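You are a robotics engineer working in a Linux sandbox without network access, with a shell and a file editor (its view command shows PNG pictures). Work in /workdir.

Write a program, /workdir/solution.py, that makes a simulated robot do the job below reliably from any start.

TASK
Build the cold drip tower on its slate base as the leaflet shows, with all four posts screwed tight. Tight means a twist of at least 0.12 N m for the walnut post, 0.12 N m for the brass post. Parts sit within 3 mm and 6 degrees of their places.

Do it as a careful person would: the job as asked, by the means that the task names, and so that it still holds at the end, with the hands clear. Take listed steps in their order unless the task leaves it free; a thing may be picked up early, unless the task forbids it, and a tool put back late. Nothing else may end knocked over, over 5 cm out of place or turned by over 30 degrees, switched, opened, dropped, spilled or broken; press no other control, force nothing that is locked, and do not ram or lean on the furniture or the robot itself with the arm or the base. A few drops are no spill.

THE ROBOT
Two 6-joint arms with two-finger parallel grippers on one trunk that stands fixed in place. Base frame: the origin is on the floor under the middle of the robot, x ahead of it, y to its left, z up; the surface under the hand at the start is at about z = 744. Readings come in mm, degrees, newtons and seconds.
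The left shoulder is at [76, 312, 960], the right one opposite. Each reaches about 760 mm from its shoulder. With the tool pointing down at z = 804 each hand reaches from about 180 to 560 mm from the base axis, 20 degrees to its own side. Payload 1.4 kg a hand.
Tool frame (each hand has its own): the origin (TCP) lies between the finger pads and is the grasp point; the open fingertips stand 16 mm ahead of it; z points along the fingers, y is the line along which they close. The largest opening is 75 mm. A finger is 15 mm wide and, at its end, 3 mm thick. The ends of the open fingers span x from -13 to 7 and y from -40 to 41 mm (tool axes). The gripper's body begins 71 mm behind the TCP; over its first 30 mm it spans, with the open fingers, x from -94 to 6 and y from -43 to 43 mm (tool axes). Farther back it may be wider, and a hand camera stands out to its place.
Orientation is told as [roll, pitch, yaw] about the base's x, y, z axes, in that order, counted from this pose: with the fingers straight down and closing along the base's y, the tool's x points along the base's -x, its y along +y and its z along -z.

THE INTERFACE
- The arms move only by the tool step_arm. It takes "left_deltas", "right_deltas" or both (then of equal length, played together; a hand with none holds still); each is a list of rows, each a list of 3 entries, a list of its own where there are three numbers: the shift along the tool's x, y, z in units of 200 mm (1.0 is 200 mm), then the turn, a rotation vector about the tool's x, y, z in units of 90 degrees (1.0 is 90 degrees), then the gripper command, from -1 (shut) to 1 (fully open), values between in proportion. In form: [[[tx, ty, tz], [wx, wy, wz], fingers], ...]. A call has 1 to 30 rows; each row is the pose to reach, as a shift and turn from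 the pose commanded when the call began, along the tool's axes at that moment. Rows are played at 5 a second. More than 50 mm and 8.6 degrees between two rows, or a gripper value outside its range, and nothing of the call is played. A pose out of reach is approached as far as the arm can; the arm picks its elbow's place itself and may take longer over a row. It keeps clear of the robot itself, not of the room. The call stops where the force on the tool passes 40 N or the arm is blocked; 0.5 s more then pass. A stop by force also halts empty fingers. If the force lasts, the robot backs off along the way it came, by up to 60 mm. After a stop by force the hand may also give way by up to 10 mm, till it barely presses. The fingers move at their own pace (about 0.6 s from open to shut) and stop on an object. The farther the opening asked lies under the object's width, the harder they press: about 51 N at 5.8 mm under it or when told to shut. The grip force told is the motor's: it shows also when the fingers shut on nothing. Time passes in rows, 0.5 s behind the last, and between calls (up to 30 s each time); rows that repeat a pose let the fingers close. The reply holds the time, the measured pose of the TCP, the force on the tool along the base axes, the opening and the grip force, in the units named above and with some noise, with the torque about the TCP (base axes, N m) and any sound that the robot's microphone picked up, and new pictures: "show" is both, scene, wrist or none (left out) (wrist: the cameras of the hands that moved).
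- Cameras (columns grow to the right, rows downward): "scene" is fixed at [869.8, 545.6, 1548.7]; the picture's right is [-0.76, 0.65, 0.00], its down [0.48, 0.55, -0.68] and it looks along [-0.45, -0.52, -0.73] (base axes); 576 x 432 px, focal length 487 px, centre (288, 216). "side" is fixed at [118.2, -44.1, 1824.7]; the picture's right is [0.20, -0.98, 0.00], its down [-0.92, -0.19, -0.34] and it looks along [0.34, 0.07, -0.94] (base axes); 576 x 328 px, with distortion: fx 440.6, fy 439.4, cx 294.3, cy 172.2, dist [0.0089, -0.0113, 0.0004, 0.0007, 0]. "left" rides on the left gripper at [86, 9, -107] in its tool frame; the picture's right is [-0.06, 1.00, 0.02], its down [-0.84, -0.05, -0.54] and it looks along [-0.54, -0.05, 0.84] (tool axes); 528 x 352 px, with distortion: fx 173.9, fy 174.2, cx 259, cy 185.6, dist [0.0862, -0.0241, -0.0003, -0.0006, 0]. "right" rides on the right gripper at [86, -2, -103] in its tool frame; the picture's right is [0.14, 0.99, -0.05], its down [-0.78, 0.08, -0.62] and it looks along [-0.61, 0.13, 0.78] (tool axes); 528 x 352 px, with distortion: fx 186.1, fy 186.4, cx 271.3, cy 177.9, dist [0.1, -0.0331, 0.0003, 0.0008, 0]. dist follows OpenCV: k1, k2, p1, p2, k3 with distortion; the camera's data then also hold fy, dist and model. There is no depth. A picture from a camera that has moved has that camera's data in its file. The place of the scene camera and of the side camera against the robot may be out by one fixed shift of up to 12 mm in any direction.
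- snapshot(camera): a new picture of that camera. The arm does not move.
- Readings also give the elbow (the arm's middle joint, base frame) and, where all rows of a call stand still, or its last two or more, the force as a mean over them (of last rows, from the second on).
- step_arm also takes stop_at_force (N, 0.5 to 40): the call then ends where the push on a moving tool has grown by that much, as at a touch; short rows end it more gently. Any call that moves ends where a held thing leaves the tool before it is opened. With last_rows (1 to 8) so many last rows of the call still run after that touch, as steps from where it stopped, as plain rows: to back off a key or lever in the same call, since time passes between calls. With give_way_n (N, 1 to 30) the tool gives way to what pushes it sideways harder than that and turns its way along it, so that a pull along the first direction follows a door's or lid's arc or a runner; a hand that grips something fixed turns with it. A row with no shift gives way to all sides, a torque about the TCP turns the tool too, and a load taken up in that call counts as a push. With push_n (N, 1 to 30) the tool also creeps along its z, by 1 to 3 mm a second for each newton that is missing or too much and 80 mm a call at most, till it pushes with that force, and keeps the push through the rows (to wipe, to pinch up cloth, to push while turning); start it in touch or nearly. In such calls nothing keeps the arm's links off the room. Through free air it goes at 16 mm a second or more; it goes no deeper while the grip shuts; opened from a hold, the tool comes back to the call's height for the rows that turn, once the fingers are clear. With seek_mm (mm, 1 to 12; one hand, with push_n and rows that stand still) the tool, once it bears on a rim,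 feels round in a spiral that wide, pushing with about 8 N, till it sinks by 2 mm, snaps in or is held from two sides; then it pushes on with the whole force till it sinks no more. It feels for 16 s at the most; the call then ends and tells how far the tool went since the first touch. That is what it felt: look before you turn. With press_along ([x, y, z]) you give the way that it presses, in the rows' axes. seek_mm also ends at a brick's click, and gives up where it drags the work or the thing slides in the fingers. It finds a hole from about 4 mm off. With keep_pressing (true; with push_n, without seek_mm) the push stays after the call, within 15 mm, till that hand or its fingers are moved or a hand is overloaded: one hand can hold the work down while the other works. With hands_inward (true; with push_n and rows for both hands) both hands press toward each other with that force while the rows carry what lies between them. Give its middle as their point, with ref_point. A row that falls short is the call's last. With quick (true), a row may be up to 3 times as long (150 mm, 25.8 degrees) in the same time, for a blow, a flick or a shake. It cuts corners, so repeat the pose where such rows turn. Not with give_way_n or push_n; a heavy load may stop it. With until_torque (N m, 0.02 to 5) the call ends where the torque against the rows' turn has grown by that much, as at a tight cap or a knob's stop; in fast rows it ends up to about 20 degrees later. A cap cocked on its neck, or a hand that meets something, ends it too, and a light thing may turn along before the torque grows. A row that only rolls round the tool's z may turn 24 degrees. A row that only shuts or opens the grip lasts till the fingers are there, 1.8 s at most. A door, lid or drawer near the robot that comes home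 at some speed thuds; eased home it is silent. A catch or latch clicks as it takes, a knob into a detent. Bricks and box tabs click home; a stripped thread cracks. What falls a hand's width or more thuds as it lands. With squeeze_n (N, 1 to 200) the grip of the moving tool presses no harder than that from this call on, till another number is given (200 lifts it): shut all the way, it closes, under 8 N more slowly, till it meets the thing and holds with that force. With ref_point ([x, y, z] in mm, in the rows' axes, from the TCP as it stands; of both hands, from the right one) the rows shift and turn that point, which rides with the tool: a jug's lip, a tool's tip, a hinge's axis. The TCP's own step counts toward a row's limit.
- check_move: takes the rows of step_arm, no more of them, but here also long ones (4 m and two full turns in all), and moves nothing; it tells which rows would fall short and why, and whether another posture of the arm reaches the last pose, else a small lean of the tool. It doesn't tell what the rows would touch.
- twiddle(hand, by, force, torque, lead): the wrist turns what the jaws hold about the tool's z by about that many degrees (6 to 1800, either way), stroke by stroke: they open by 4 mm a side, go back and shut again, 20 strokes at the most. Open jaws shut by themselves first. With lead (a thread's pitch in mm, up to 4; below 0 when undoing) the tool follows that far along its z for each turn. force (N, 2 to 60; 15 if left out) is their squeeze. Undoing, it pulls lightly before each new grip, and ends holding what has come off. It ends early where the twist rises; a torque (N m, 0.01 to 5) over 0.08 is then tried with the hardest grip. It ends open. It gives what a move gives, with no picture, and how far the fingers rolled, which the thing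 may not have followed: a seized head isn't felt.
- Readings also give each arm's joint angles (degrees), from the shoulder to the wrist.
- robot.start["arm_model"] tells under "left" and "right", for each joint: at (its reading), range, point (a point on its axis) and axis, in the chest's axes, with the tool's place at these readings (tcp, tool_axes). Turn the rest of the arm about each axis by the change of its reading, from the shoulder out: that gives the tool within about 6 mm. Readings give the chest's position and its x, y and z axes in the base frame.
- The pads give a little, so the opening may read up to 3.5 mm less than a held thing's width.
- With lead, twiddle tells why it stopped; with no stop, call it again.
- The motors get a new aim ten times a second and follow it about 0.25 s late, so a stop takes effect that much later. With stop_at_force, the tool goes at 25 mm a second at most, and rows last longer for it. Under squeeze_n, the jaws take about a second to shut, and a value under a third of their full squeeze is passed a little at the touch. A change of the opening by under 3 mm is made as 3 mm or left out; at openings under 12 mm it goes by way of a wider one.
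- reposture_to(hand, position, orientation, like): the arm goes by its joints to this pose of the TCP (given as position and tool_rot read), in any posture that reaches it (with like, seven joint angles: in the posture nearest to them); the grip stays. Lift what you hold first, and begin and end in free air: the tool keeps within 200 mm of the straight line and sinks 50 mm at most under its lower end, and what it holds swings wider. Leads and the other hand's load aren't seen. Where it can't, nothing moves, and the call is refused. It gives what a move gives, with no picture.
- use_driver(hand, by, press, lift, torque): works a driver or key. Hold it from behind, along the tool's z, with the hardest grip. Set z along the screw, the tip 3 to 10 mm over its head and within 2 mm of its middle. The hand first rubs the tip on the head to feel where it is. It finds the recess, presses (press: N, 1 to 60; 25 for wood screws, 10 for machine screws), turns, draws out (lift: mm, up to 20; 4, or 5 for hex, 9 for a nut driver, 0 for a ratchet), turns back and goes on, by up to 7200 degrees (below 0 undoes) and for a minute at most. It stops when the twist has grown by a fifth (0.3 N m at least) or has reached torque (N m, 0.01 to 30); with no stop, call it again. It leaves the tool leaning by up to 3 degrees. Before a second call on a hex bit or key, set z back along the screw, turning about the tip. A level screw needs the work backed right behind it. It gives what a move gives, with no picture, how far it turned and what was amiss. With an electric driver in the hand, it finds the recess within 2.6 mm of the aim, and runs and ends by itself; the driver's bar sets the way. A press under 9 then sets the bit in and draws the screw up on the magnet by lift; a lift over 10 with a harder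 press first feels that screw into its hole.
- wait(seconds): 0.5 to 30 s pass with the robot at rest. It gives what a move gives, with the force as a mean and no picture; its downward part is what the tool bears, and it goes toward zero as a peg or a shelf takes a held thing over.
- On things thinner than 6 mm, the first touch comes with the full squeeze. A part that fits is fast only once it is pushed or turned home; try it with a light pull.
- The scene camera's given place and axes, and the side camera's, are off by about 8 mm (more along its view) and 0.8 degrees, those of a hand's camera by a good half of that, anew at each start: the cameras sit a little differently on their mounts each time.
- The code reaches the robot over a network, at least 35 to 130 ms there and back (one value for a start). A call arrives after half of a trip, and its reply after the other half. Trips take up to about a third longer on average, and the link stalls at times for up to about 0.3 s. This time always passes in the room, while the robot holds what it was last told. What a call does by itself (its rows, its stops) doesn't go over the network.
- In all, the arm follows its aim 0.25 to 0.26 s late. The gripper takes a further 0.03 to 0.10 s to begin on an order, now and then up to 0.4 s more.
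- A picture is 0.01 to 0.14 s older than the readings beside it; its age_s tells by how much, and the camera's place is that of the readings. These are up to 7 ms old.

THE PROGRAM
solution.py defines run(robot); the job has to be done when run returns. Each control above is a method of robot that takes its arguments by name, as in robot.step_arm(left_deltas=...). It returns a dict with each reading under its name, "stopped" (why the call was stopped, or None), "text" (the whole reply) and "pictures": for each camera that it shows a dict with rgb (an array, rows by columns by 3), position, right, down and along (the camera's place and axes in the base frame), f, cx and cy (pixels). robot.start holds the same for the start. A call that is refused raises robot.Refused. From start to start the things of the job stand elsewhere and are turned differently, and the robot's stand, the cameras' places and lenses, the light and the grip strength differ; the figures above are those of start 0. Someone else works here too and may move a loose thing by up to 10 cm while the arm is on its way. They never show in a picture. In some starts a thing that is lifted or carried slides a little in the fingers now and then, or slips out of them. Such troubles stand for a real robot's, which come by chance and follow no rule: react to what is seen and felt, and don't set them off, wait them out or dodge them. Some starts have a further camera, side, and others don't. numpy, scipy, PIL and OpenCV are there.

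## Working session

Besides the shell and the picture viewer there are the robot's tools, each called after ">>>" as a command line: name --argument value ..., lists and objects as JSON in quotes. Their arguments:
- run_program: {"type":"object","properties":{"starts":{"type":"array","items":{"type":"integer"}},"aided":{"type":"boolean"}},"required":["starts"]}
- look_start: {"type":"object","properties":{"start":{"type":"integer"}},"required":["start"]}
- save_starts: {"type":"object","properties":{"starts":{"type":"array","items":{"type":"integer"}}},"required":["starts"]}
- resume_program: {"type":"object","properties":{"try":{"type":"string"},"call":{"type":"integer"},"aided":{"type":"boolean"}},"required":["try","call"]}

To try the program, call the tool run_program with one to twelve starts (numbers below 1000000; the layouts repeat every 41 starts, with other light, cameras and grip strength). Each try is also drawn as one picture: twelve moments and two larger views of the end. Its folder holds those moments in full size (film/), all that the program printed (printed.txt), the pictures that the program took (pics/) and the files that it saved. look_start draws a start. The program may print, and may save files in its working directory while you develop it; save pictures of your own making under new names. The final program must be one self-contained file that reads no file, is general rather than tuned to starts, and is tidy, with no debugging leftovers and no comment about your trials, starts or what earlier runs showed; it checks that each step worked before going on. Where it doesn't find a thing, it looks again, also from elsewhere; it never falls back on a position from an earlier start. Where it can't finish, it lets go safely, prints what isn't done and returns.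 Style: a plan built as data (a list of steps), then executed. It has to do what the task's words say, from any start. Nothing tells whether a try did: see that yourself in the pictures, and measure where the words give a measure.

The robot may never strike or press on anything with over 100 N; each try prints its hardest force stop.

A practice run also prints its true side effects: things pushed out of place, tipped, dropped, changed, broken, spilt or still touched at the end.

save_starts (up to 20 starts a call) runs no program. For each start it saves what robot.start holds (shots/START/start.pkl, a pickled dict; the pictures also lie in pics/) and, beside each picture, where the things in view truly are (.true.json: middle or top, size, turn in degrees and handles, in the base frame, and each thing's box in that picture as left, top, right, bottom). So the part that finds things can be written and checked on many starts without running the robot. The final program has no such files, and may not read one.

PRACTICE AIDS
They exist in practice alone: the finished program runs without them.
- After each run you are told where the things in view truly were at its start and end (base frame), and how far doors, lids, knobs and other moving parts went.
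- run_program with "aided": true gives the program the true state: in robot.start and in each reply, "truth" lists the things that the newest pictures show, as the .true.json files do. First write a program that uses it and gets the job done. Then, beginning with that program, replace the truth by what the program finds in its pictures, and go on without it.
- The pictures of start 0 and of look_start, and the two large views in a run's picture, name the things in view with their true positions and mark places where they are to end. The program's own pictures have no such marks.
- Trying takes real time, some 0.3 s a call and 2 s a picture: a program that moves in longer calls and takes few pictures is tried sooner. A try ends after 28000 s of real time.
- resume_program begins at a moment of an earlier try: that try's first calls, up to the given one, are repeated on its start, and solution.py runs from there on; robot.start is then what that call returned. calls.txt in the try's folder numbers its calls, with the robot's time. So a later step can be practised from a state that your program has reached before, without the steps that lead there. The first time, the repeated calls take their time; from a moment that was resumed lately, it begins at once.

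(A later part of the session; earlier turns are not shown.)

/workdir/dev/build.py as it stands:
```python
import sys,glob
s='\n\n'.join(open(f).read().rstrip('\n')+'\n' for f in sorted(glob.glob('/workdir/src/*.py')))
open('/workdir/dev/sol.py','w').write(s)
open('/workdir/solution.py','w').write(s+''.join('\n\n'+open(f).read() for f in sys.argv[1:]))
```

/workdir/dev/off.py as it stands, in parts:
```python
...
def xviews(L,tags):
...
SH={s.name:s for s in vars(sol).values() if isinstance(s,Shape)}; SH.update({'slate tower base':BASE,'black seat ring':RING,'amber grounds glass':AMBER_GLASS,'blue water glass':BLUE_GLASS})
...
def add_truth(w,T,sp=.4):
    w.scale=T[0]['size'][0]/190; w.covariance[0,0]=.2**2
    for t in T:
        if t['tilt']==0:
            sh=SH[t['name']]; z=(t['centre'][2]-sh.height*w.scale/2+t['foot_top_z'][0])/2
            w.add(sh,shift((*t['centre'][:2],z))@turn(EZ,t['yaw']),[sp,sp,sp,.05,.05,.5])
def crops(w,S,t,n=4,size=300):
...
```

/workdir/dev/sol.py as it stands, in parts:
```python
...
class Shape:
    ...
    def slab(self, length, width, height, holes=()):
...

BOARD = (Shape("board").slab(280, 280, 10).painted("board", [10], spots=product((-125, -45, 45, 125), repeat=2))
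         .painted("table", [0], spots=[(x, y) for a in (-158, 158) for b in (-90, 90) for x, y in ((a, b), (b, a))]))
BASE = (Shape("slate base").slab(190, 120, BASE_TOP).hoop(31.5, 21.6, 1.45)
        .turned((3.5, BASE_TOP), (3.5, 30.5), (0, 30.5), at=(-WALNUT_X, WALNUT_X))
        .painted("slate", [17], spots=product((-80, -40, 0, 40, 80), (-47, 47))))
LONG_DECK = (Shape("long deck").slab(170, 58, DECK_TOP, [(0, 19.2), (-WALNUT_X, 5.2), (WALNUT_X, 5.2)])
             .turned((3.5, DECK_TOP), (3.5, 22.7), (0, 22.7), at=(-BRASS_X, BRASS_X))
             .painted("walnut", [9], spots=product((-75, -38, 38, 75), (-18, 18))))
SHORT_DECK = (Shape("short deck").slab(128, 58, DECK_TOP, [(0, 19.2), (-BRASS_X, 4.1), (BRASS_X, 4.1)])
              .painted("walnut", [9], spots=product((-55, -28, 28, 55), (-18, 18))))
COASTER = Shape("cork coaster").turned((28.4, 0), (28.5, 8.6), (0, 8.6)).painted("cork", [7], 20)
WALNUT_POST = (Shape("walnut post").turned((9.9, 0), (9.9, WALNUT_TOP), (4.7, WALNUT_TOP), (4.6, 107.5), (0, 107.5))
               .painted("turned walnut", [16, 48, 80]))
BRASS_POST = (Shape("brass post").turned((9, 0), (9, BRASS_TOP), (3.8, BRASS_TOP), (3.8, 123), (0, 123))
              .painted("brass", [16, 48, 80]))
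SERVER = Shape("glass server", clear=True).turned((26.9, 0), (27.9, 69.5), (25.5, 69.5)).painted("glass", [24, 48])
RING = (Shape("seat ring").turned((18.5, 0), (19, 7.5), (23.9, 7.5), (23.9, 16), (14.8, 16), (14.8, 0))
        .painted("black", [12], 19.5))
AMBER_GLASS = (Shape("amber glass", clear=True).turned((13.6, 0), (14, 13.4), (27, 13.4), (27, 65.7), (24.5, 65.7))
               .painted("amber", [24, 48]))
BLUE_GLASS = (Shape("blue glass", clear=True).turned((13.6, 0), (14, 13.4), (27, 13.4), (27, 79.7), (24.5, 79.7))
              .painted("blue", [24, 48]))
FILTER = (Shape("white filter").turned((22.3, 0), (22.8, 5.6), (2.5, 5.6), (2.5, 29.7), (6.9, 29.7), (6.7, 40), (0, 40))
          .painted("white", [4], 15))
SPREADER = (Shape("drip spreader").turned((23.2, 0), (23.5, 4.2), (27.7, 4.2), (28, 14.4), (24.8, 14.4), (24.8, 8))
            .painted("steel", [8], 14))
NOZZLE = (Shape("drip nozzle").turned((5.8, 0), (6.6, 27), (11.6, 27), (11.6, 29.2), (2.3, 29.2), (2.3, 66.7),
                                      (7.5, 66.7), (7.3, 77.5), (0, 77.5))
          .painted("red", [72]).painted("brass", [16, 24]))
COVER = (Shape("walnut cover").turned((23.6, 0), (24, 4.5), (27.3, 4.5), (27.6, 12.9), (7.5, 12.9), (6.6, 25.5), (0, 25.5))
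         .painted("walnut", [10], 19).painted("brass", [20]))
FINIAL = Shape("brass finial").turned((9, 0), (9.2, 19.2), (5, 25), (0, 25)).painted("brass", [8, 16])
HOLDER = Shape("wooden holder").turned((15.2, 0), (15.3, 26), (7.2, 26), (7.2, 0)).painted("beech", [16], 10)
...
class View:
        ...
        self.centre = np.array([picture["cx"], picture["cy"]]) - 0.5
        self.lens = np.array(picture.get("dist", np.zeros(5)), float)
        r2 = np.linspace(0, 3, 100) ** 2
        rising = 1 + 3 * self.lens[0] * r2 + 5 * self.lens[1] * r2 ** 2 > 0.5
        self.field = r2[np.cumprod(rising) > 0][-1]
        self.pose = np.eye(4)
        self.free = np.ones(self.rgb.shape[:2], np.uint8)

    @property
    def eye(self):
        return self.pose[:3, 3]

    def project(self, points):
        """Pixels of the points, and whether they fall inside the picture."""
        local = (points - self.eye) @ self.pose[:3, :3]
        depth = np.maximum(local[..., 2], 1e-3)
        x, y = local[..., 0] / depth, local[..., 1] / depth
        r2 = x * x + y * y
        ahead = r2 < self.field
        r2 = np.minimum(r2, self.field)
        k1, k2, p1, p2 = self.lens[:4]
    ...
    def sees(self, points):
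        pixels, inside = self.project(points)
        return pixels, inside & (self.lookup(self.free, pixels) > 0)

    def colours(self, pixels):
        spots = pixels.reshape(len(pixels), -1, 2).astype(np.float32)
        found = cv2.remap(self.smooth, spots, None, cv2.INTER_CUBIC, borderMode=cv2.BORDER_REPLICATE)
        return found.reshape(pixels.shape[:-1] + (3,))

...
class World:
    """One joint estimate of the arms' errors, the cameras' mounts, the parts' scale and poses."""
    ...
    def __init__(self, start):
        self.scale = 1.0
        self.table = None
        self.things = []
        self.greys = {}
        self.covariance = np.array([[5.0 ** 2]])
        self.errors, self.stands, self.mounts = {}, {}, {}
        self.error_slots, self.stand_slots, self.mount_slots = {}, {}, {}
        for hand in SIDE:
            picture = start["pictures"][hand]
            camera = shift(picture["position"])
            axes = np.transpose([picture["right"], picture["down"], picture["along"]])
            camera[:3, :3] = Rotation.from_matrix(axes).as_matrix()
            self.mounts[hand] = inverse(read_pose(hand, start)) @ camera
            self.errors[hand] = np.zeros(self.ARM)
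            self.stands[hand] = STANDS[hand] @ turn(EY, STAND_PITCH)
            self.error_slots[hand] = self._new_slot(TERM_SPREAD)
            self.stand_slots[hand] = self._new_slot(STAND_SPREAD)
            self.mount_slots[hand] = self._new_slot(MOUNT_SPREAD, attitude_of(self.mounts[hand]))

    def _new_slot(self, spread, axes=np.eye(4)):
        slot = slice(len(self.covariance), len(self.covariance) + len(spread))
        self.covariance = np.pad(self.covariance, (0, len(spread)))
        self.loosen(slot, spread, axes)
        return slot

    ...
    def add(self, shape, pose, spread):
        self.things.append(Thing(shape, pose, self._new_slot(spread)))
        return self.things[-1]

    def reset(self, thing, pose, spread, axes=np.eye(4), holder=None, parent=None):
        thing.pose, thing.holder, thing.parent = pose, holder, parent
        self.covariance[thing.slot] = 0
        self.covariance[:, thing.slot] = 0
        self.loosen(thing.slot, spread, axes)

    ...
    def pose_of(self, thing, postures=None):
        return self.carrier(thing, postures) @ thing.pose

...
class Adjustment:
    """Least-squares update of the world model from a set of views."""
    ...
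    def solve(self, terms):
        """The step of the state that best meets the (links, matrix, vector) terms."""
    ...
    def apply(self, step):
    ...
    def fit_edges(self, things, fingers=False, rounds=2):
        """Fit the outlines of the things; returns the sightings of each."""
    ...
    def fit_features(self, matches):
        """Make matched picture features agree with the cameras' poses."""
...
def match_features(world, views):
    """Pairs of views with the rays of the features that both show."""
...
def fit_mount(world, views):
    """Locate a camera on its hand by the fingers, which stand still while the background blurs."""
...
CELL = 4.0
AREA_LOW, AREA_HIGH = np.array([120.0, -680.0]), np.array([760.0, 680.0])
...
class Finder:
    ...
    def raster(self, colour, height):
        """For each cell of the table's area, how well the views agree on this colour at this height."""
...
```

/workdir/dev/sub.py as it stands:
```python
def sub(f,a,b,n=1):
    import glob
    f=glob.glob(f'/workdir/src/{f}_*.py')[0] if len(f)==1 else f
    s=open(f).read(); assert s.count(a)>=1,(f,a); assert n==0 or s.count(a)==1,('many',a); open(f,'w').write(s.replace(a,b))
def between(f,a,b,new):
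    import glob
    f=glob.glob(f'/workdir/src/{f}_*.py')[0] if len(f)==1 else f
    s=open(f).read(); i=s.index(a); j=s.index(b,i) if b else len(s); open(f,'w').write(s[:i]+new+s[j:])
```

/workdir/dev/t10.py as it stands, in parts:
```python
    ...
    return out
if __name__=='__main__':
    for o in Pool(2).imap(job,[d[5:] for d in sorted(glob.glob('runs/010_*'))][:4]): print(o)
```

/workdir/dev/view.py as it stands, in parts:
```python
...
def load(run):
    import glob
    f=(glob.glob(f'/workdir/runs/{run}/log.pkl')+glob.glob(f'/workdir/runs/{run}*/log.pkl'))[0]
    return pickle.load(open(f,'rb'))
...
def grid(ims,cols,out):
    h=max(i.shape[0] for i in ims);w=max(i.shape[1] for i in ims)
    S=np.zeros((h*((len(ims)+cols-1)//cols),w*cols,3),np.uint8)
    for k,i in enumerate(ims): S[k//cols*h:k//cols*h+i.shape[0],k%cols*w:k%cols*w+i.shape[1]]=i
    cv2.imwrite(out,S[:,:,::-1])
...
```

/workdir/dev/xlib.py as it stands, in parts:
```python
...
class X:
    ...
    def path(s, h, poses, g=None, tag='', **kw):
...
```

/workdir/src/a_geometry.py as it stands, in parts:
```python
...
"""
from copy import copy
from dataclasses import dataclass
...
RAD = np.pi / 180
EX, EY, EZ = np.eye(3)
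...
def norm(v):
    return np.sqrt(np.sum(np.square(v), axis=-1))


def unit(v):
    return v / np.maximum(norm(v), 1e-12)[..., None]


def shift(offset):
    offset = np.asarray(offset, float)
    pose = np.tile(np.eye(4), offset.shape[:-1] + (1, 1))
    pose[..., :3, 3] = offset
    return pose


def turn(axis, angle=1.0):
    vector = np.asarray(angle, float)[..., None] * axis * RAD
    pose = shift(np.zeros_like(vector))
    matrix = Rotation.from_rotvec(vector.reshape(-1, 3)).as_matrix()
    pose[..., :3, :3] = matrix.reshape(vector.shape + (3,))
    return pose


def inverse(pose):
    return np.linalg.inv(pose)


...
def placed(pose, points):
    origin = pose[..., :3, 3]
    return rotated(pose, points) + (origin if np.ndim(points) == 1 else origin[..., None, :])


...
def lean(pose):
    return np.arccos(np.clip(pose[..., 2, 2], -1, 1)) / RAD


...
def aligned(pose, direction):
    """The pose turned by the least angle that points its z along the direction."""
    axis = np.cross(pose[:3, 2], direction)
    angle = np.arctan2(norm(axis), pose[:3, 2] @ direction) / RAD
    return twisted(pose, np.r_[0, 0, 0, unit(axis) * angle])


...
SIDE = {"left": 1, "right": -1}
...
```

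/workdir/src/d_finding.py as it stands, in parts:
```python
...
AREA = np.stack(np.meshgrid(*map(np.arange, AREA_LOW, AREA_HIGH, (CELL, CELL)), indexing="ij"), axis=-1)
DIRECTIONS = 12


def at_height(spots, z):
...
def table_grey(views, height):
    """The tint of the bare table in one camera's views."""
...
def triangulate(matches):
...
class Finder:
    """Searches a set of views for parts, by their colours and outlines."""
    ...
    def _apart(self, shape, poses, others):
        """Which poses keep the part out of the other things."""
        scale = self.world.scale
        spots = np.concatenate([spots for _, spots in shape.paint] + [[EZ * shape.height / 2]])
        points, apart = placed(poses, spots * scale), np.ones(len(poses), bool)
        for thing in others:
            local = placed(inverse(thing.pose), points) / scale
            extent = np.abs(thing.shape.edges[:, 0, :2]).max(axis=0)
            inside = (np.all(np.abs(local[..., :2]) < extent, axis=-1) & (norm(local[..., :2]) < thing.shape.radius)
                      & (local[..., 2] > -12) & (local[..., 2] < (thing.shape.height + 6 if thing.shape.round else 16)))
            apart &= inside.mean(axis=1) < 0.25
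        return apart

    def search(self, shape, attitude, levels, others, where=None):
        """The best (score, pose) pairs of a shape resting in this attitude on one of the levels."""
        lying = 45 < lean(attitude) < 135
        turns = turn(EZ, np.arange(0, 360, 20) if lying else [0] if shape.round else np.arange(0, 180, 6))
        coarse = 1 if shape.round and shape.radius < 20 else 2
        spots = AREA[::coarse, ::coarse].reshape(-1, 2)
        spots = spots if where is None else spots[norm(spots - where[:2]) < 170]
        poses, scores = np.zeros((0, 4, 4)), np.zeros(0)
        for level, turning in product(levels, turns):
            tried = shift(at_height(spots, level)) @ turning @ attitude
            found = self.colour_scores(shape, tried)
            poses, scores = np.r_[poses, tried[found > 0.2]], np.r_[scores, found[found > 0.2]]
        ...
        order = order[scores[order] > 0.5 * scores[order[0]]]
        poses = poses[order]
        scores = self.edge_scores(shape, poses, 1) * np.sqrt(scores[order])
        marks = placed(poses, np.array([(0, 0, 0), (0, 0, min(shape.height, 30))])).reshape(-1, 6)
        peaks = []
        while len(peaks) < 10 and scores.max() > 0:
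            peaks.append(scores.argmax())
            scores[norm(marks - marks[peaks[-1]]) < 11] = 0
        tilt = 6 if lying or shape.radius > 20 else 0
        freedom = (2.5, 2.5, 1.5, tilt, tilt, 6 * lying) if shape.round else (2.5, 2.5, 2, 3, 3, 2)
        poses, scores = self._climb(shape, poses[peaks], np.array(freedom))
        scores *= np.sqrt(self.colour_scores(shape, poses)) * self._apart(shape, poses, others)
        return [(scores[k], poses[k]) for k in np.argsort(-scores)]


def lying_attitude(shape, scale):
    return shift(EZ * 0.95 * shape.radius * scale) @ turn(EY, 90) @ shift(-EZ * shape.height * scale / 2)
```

```bash
cd /workdir && python3 - <<'EOF'
import sys; sys.path.insert(0,'dev')
from sub import *
sub('b','slab(280, 280, 10)','slab(270.5, 270.5, 10)')
sub('b','(-125, -45, 45, 125)','(-120, -45, 45, 120)')
sub('b','(-158, 158)','(-152, 152)')
between('d','def lying_attitude',None,'')
s=open('src/d_finding.py').read().rstrip('\n')+'''

    def find(self, shape, where=None):
        """Add the likeliest further part of this shape to the world, if its outline bears it out."""
        world = self.world
        others = [t for t in world.things if not t.holder and (t.shape is BOARD) == (shape is BOARD)]
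        others += [t for t in world.phantoms if t.shape is shape]
        levels = [world.table] + [world.table + BOARD.height * world.scale] * (shape is not BOARD)
        found = self.search(shape, np.eye(4), levels, others, where)
        if shape.height > 2.2 * shape.radius and not (found and found[0][0] > SURE_SCORE):
            found += self.search(shape, lying_attitude(shape, world.scale), levels, others, where)
        for score, pose in sorted(found, key=lambda pair: -pair[0])[:3]:
            if score > LEAST_SCORE:
                thing = world.add(shape, pose, (2, 2, 2, 3, 3, 2))
                self.last = score, support_of(deepcopy(world), self.views, len(world.things) - 1)
                return thing
        return None


def lying_attitude(shape, scale):
    return shift(EZ * 0.95 * shape.radius * scale) @ turn(EY, 90) @ shift(-EZ * shape.height * scale / 2)


def find_base(finder, rough_height):
    """Locate the base, and with it the table's height and the size of the parts."""
    world, found = finder.world, []
    for world.scale in (0.94, 1.0, 1.06):
        found += [(score, world.scale, pose)
                  for score, pose in finder.search(BASE, np.eye(4), rough_height + np.arange(-28, 5, 8), [])]
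    score, world.scale, pose = max(found, key=lambda entry: entry[0], default=(0, 1.0, None))
    if score > SURE_SCORE:
        world.base = world.add(BASE, aligned(pose, EZ), (3, 3, 3, 0.05, 0.05, 2))
        Adjustment(world, finder.views).fit_edges([world.base], rounds=3)


def seat_on_supports(world, things):
    """Tell the model that the parts which seem to stand flat on the table or a board do so."""
    adjustment, terms = Adjustment(world, []), []
    for thing in things:
        under = [t for t in world.things if t.shape is BOARD and t is not thing
                 and np.abs(placed(inverse(t.pose), thing.pose[:3, 3]))[:2].max() < BOARD.box[0] * world.scale]
        support, rise = (under[0], BOARD.height * world.scale) if under else (world.base, 0)
        miss = np.r_[support.pose[2, 3] + rise - thing.pose[2, 3], np.cross(thing.pose[:3, 2], EZ)[:2] / RAD]
        if abs(miss[0]) < 4 and lean(thing.pose) * RAD * thing.shape.radius < 2.5:
            links = np.zeros((3, len(adjustment.gone)))
            links[:, thing.slot] = np.eye(6)[2:5]
            links[0, support.slot.start + 2] = -1
            weights = np.diag(np.array([0.7, 0.1, 0.1]) ** -2)
            terms.append((links, weights, weights @ miss))
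    adjustment.apply(adjustment.solve(terms))


def support_of(world, views, k):
    views = [copy(v) for v in views]
    for v in views:
        v.postures = deepcopy(v.postures); v.posture = v.postures[v.hand]
    t = world.things[k]
    S = Adjustment(world, views).fit_edges([t])[t]
    return sum(s.support * s.trust.sum() for s in S) / (sum(s.trust.sum() for s in S) + 1)
'''
s=s.replace('DIRECTIONS = 12\n','DIRECTIONS = 12\nLEAST_SCORE, SURE_SCORE = 0.15, 0.36\n')
s=s.replace('local = placed(inverse(thing.pose), points) / scale','local = placed(inverse(self.world.pose_of(thing)), points) / scale')
s=s.replace("np.arange(0, 180, 6))","np.arange(0, 180, 6))")
s=s.replace("else (2.5, 2.5, 2, 3, 3, 2)","else (2.5, 2.5, 2, 3, 3, 2)")
open('src/d_finding.py','w').write(s)
sub('d','''        tilt = 6 if lying or shape.radius > 20 else 0
        freedom = (2.5, 2.5, 1.5, tilt, tilt, 6 * lying) if shape.round else (2.5, 2.5, 2, 3, 3, 2)
''','''        tilt = min(6, 250 / shape.radius) * (lying or 20 < shape.radius < 100)
        freedom = (2.5, 2.5, 1.5, tilt, tilt, 6 * lying if shape.round else 2)
''')
sub('a','import copy','import copy, deepcopy')
sub('c','''        self.table = None
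        self.things = []
''','''        self.base = None
        self.things, self.phantoms = [], []
''')
sub('c','5.0 ** 2','2.5 ** 2')
sub('c','''    def _new_slot(''','''    @property
    def table(self):
        return self.base.pose[2, 3]

    def _new_slot(''')
EOF
cat > dev/t8.py <<'EOF'
from off import *
import glob
from multiprocessing import Pool
def job(d):
    L=load(d); V=xviews(L,['scan']); w=World(L[0]['o']); T=L[0]['o']['truth']; t0=time.time()
    for h in SIDE: fit_mount(w,[v for v in V if v.hand==h])
    M=match_features(w,V); Adjustment(w,V).fit_features(M)
    P=triangulate(M); Q=P[(P[:,0]>200)&(P[:,0]<600)&(abs(P[:,1])<420)]
    z=np.percentile(Q[:,2],20)
    for h in SIDE: w.greys[h]=table_grey([v for v in V if v.hand==h],z-10)
    F=Finder(w,V); find_base(F,z); b=w.base
    B=[F.find(BOARD) for k in range(2)]
    for t in B: w.reset(t,t.pose,(3,3,1,.05,.05,2))
    Adjustment(w,V).fit_edges([b]+B); seat_on_supports(w,B)
    tb=shift((*T[0]['centre'][:2],T[0]['foot_top_z'][0]))@turn(EZ,T[0]['yaw'])
    if tb[:3,0]@b.pose[:3,0]<0: tb=tb@turn(EZ,180)
    G=tb@inverse(b.pose)
    out=f"{d} z {b.pose[2,3]:.1f} {tb[2,3]} scale {w.scale:.3f} {T[0]['size'][0]/190:.3f} t {time.time()-t0:.0f}\n"
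    for sh,n in [(LONG_DECK,1),(SHORT_DECK,1),(BLUE_GLASS,1),(AMBER_GLASS,1),(WALNUT_POST,2),(BRASS_POST,2),(RING,2),(COVER,1),(FILTER,1),(SPREADER,1),(NOZZLE,1),(SERVER,1),(COASTER,1),(HOLDER,1),(FINIAL,2)]:
        out+=f' {sh.name.split()[0][:3]}{sh.name.split()[1][:3]}'
        for k in range(n+1):
            t=F.find(sh)
            if not t: break
            sc='%.0f:%.0f'%tuple(np.array(F.last)*100)
            if k==n: out+=f' /{sc}'; w.things.pop(); break
            p=t.pose; c=placed(G@p,EZ*sh.height*w.scale/2); e=min([(norm(c-t['centre']),lean(p)-t['tilt']) for t in T if SH[t['name']] is sh]+[(99,0)])
            out+=f' {sc}'+(f'(E{e[0]:.0f},{e[1]:.0f})' if (e[0]>7 or abs(e[1])>7) and 'post' not in sh.name and sh is not HOLDER else '')
    S=Adjustment(w,V).fit_edges(list(w.things)); seat_on_supports(w,w.things[3:]); out+=f' scale {w.scale:.3f} t {time.time()-t0:.0f} leaning '+str([(t.shape.name,round(lean(t.pose))) for t in w.things if lean(t.pose)>.5])
    pickle.dump((w,V,P),open(f'tmp/f{d}.pkl','wb'))
    return out
if __name__=='__main__':
    for o in Pool(2).imap(job,[d[5:] for d in sorted(glob.glob('runs/010_*'))]): print(o)
EOF
python3 dev/build.py && time python3 dev/t8.py
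```

```text
010_start41 z 748.3 744.0 scale 1.043 1.058 t 17
 londec 58:94 /34:66 shodec 56:94 /20:45 blugla 60:95 ambgla 49:93 /35:58 walpos 53:80 51:87 /27:58 brapos 56:84 53:83 /41:62 searin 60:93 57:89 /25:42 walcov 57:92 /24:67 whifil 61:85 /26:41 drispr 45:61 /24:45 drinoz 50:78 /17:84 glaser 43:84 /37:50 corcoa 48:80 /24:67 woohol 52:82 /25:47 brafin 41:75 34:56(E99,0) /31:60 scale 1.042 t 84 leaning [('long deck', 4), ('brass finial', 81)]
010_start43 z 750.2 745.0 scale 0.961 0.974 t 17
 londec 52:85 /32:69 shodec 56:94 /27:73 blugla 58:89 /16:46 ambgla 58:93 /29:57 walpos 59:88 54:88 /25:77 brapos 46:85 42:86 /34:63 searin 65:96 61:93 /27:52 walcov 50:93 /26:70 whifil 61:86 /21:34 drispr 44:71 /21:38 drinoz 50:79 glaser 54:90 /33:49 corcoa 48:80 /21:43 woohol 41:84 /20:36 brafin 45:89 39:85 /23:62 scale 0.960 t 72 leaning [('long deck', 6)]
010_start47 z 732.8 731.0 scale 0.973 0.989 t 18
 londec 52:88 /32:59 shodec 58:95 /20:65 blugla 47:93 /15:49 ambgla 57:94 /28:52 walpos 53:81 48:81 /22:58 brapos 44:81 42:81 /33:80 searin 53:86 52:85 /27:38 walcov 48:88 /29:68 whifil 61:87 /30:67 drispr 47:82(E2,9) /22:35 drinoz 49:81 /19:48 glaser 46:85 /33:50 corcoa 41:79 /17:44 woohol 40:77 /19:38 brafin 44:78 37:71 /31:79 scale 0.974 t 77 leaning [('long deck', 6), ('seat ring', 1), ('drip spreader', 6)]
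010_start49 z 747.4 749.0 scale 0.981 0.989 t 18
 londec 53:93 /33:57 shodec 55:94 /22:33 blugla 60:94 /16:31 ambgla 56:93 /25:60 walpos 61:87 59:87 /25:87 brapos 55:87 54:89 /38:59 searin 63:94 50:83 /27:49 walcov 53:88 /26:65 whifil 53:85 /33:61 drispr 41:69 /35:54 drinoz 52:78 /19:71 glaser 46:91 /36:55 corcoa 47:70 /22:46 woohol 43:79 /18:39 brafin 49:83 27:53(E99,0) /28:56 scale 0.980 t 87 leaning [('seat ring', 22), ('glass server', 11), ('brass finial', 80)]
010_start52 z 734.9 735.0 scale 1.048 1.058 t 17
 londec 51:93 /35:58 shodec 62:96 /27:45 blugla 48:85 ambgla 59:95 /27:57 walpos 52:87 49:91 /27:44 brapos 53:86 52:86 /39:57 searin 59:92 58:93 /24:41 walcov 52:88 /26:45 whifil 62:87 /32:66 drispr 45:79 /33:53 drinoz 47:83 /15:46 glaser 47:74 /31:51 corcoa 42:79 /23:45 woohol 48:83 brafin 47:73 33:83 /30:55 scale 1.046 t 84 leaning []
010_start56 z 744.9 743.0 scale 0.997 1.016 t 18
 londec 52:72 /34:70 shodec 52:93 /31:69 blugla 55:91 /15:47 ambgla 50:90 /29:62 walpos 52:87 44:87 /24:51 brapos 58:91 57:90 /39:63 searin 58:97 41:89 /28:46 walcov 57:91 /26:71 whifil 59:87 /33:58 drispr 45:76(E3,7) /32:50 drinoz 46:82 glaser 50:88 /25:47 corcoa 54:80 /26:53 woohol 44:82 /22:47 brafin 57:94 53:91 /34:60 scale 0.999 t 76 leaning [('long deck', 5), ('seat ring', 24), ('drip spreader', 7)]
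010_start58 z 733.7 730.0 scale 1.012 1.021 t 16
 londec 59:94 /35:67 shodec 62:95 /21:54 blugla 42:81 ambgla 53:89 /29:52 walpos 58:82 51:81 /30:64 brapos 51:84 47:83 /31:52 searin 57:95 55:85 /24:45 walcov 48:70 /26:64 whifil 62:83 /28:51 drispr 43:70(E3,9) /19:39 drinoz 27:49 glaser 41:70 /24:45 corcoa 42:76 /25:56 woohol 35:64 /19:47 brafin 45:70 36:71 /27:52 scale 1.013 t 85 leaning [('seat ring', 16), ('walnut cover', 21), ('drip spreader', 6), ('drip nozzle', 93)]
010_start69 z 748.1 748.0 scale 0.938 0.947 t 18
 londec 47:91 /30:52 shodec 56:84 /23:62 blugla 60:97 /17:37 ambgla 59:90 /23:54 walpos 60:88 57:90 /23:58 brapos 53:87 44:81 /37:76 searin 54:94 52:96 /27:51 walcov 58:93 /30:67 whifil 16:35(E99,0) /15:42 drispr 37:70(E3,7) /31:62 drinoz 45:82 glaser 52:91 /30:49 corcoa 42:80 /24:61 woohol 41:79 /17:42 brafin 45:93 44:91 /31:64 scale 0.936 t 76 leaning [('long deck', 13), ('short deck', 17), ('white filter', 10), ('drip spreader', 7)]
010_start72 z 734.3 732.0 scale 0.962 0.979 t 18
 londec 56:90 /35:58 shodec 60:92 /28:64 blugla 50:85 ambgla 60:90 /29:58 walpos 52:80 49:85 /30:79 brapos 58:87 54:85 /32:49 searin 59:93 40:78 /27:48 walcov 51:91 /34:76 whifil 63:85 /22:37 drispr 41:82 /22:44 drinoz 47:76 glaser 48:77 /34:50 corcoa 53:88 /20:50 woohol 43:78 /21:51 brafin 34:67 32:47 /26:36 scale 0.964 t 97 leaning [('drip spreader', 4), ('cork coaster', 8), ('brass finial', 92)]
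010_start74 z 734.6 732.0 scale 0.935 0.953 t 18
 londec 52:93 /34:67 shodec 58:96 /19:66 blugla 65:96 /17:37 ambgla 57:93 /22:50 walpos 62:90 60:88 /31:76 brapos 51:86 49:83 /40:74 searin 59:94 59:94 /26:47 walcov 45:81 /23:71 whifil 59:85 /27:61 drispr 44:70 /34:53 drinoz 49:79 /17:43 glaser 56:92 /34:56 corcoa 46:80 /19:53 woohol 37:73 /21:41 brafin 45:93 32:52(E99,0) /35:89 scale 0.936 t 83 leaning [('walnut cover', 12), ('brass finial', 89)]
010_start76 z 737.7 736.0 scale 0.921 0.937 t 19
 londec 45:86 /29:62 shodec 54:96 /33:59 blugla 46:93 /18:40 ambgla 55:94 /24:55 walpos 51:86 47:86 /26:51 brapos 57:83 45:82 /30:51 searin 55:92 45:81 /25:51 walcov 53:90 /24:74 whifil 60:89 /28:62 drispr 45:84 /22:45 drinoz 40:76 glaser 43:79 /39:56 corcoa 51:85 /22:52 woohol 42:81 /15:40 brafin 52:94 49:86 /32:48 scale 0.922 t 74 leaning [('seat ring', 19), ('drip spreader', 2)]
010_start81 z 746.9 745.0 scale 1.059 1.074 t 17
 londec 51:95 /33:51 shodec 59:96 /17:74 blugla 54:92 ambgla 52:90 /26:52 walpos 60:90 54:90 /23:42 brapos 56:86 53:88 /35:55 searin 60:95 53:95 /25:48 walcov 49:87 /23:67 whifil 58:83 /19:39 drispr 40:73 /21:43 drinoz 46:76 /16:32 glaser 39:71 /28:58 corcoa 40:77 /22:39 woohol 42:84 /21:47 brafin 53:90 52:92 /27:66 scale 1.058 t 81 leaning []
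real	8m17.881s
user	15m13.425s
sys	0m48.255s
```

```bash
cd /workdir && cat > dev/t9.py <<'EOF'
from off import *
import glob
ims=[];C=[]
for d in sorted(glob.glob('runs/010_*')):
    w,V,P=pickle.load(open(f'tmp/f{d[5:]}.pkl','rb')); F=Finder(w,V); z=w.things[0].pose[2,3]
    b=F.raster('brass',z+16)
    m=cv2.morphologyEx((b>.3).astype(np.uint8),cv2.MORPH_OPEN,np.ones((9,9)))
    im=np.ascontiguousarray((np.stack([b,b,m],-1)*255).astype(np.uint8))
    for t in w.things:
        if t.shape.name=='brass finial': i=np.rint((t.pose[:2,3]-AREA_LOW)/CELL).astype(int); cv2.circle(im,(int(i[1]),int(i[0])),6,(255,0,0))
    if d[-2:] in('41','49','74'): ims.append(im[::-1,::-1])
    if d[-2:] in('69','41'):
        t=[t for t in w.things if t.shape.name=='drip spreader'][0]; S=Adjustment(w,V).fit_edges([t]); C+=crops(w,S,t,2,170)
        T=load(d[5:])[0]['o']['truth']; c=np.array([t for t in T if t['name']=='white filter'][0]['centre'])-(0,0,15)
        v=min(V,key=lambda v:norm(v.eye-c)+1000*(1-v.sees(c[None])[1][0])); p=v.project(c)[0].astype(int); print(w.greys,v.rgb[p[1]+4,p[0]],F.tints[v][p[1]+4,p[0]])
        C.append(cv2.resize(v.rgb[p[1]-25:p[1]+25,p[0]-25:p[0]+25],(170,170)))
ims+=[np.hstack(C[k:k+2]) for k in (0,2,4)]
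grid(ims,3,'tmp/a.png')
EOF
python3 dev/t9.py
```

```text
{'left': array([4.85, 0.07, 0.01], dtype=float32), 'right': array([ 4.87, -0.  ,  0.08], dtype=float32)} [226 218 191] [0.52 0.04 0.05]
{'left': array([ 5.03, -0.  ,  0.06], dtype=float32), 'right': array([5.18, 0.05, 0.05], dtype=float32)} [198 170 145] [0.   0.09 0.1 ]
```

View /workdir/tmp/a.png

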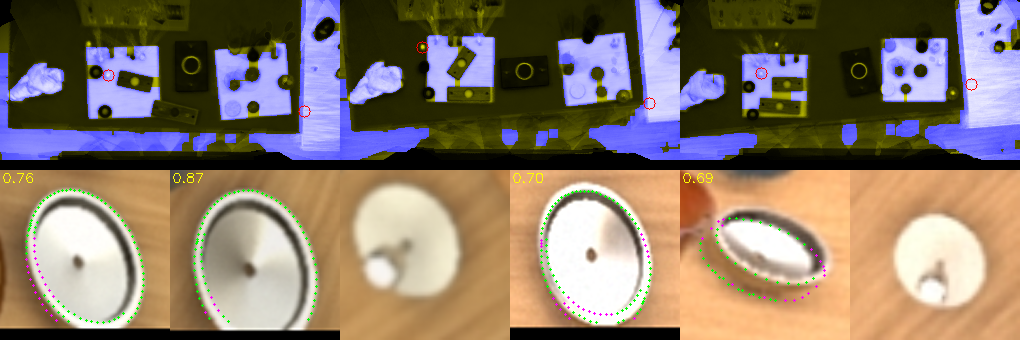

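```bash
cd /workdir && cat > dev/t10.py <<'EOF'
from off import *
import glob,copy
W=[]
for d in sorted(glob.glob('tmp/k0*.pkl'))[:9]:
    w,V,*_=pickle.load(open(d,'rb'))
    for t in w.things: t.shape=SH[t.shape.name]; t.parent=None
    t=[t for t in w.things if t.shape is SPREADER][0]; T=[x for x in load(d[5:-4])[0]['o']['truth'] if x['name']=='drip spreader'][0]
    t.pose=shift((*T['centre'][:2],T['foot_top_z'][0]))
    V=[v for v in V if norm(v.eye-t.pose[:3,3])<400 and v.sees(t.pose[None,:3,3])[1][0]]
    W.append((w,V,t))
a=np.arange(0,360,10)*RAD; ray=np.c_[np.cos(a),np.sin(a),0*a]
R=np.arange(1,31,.5);Z=np.arange(-2,19,.5); M=np.zeros((len(Z),len(R)))
for w,V,t in W:
    for v in V:
        P=placed(t.pose,(R[None,:,None,None]*ray+Z[:,None,None,None]*EZ).reshape(-1,3)*w.scale); p=v.project(P)[0]
        tg=unit(v.project(P+np.tile(np.cross(EZ,ray),(M.size,1))*.1)[0]-p); n=tg[:,::-1]*(1,-1)*.5
        g=norm(v.colours((p+n).reshape(M.size,-1,2))-v.colours((p-n).reshape(M.size,-1,2))); M+=np.sqrt(g).mean(1).reshape(M.shape)
im=cv2.applyColorMap(cv2.resize(((M-M.min())/np.ptp(M)*255).astype(np.uint8)[::-1],None,fx=8,fy=8,interpolation=cv2.INTER_CUBIC),cv2.COLORMAP_TURBO)
mx=(M==cv2.dilate(M,np.ones((5,5)))); print([(R[j],Z[i],round(M[i,j])) for i,j in zip(*np.nonzero(mx))])
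EOF
python3 dev/t10.py | sed 's/np.float64//g'
```

```text
[((2.5), (2.5), 435), ((24.0), (5.5), 472), ((26.5), (11.0), 442), ((25.0), (14.5), 456), ((28.5), (14.5), 441)]
```

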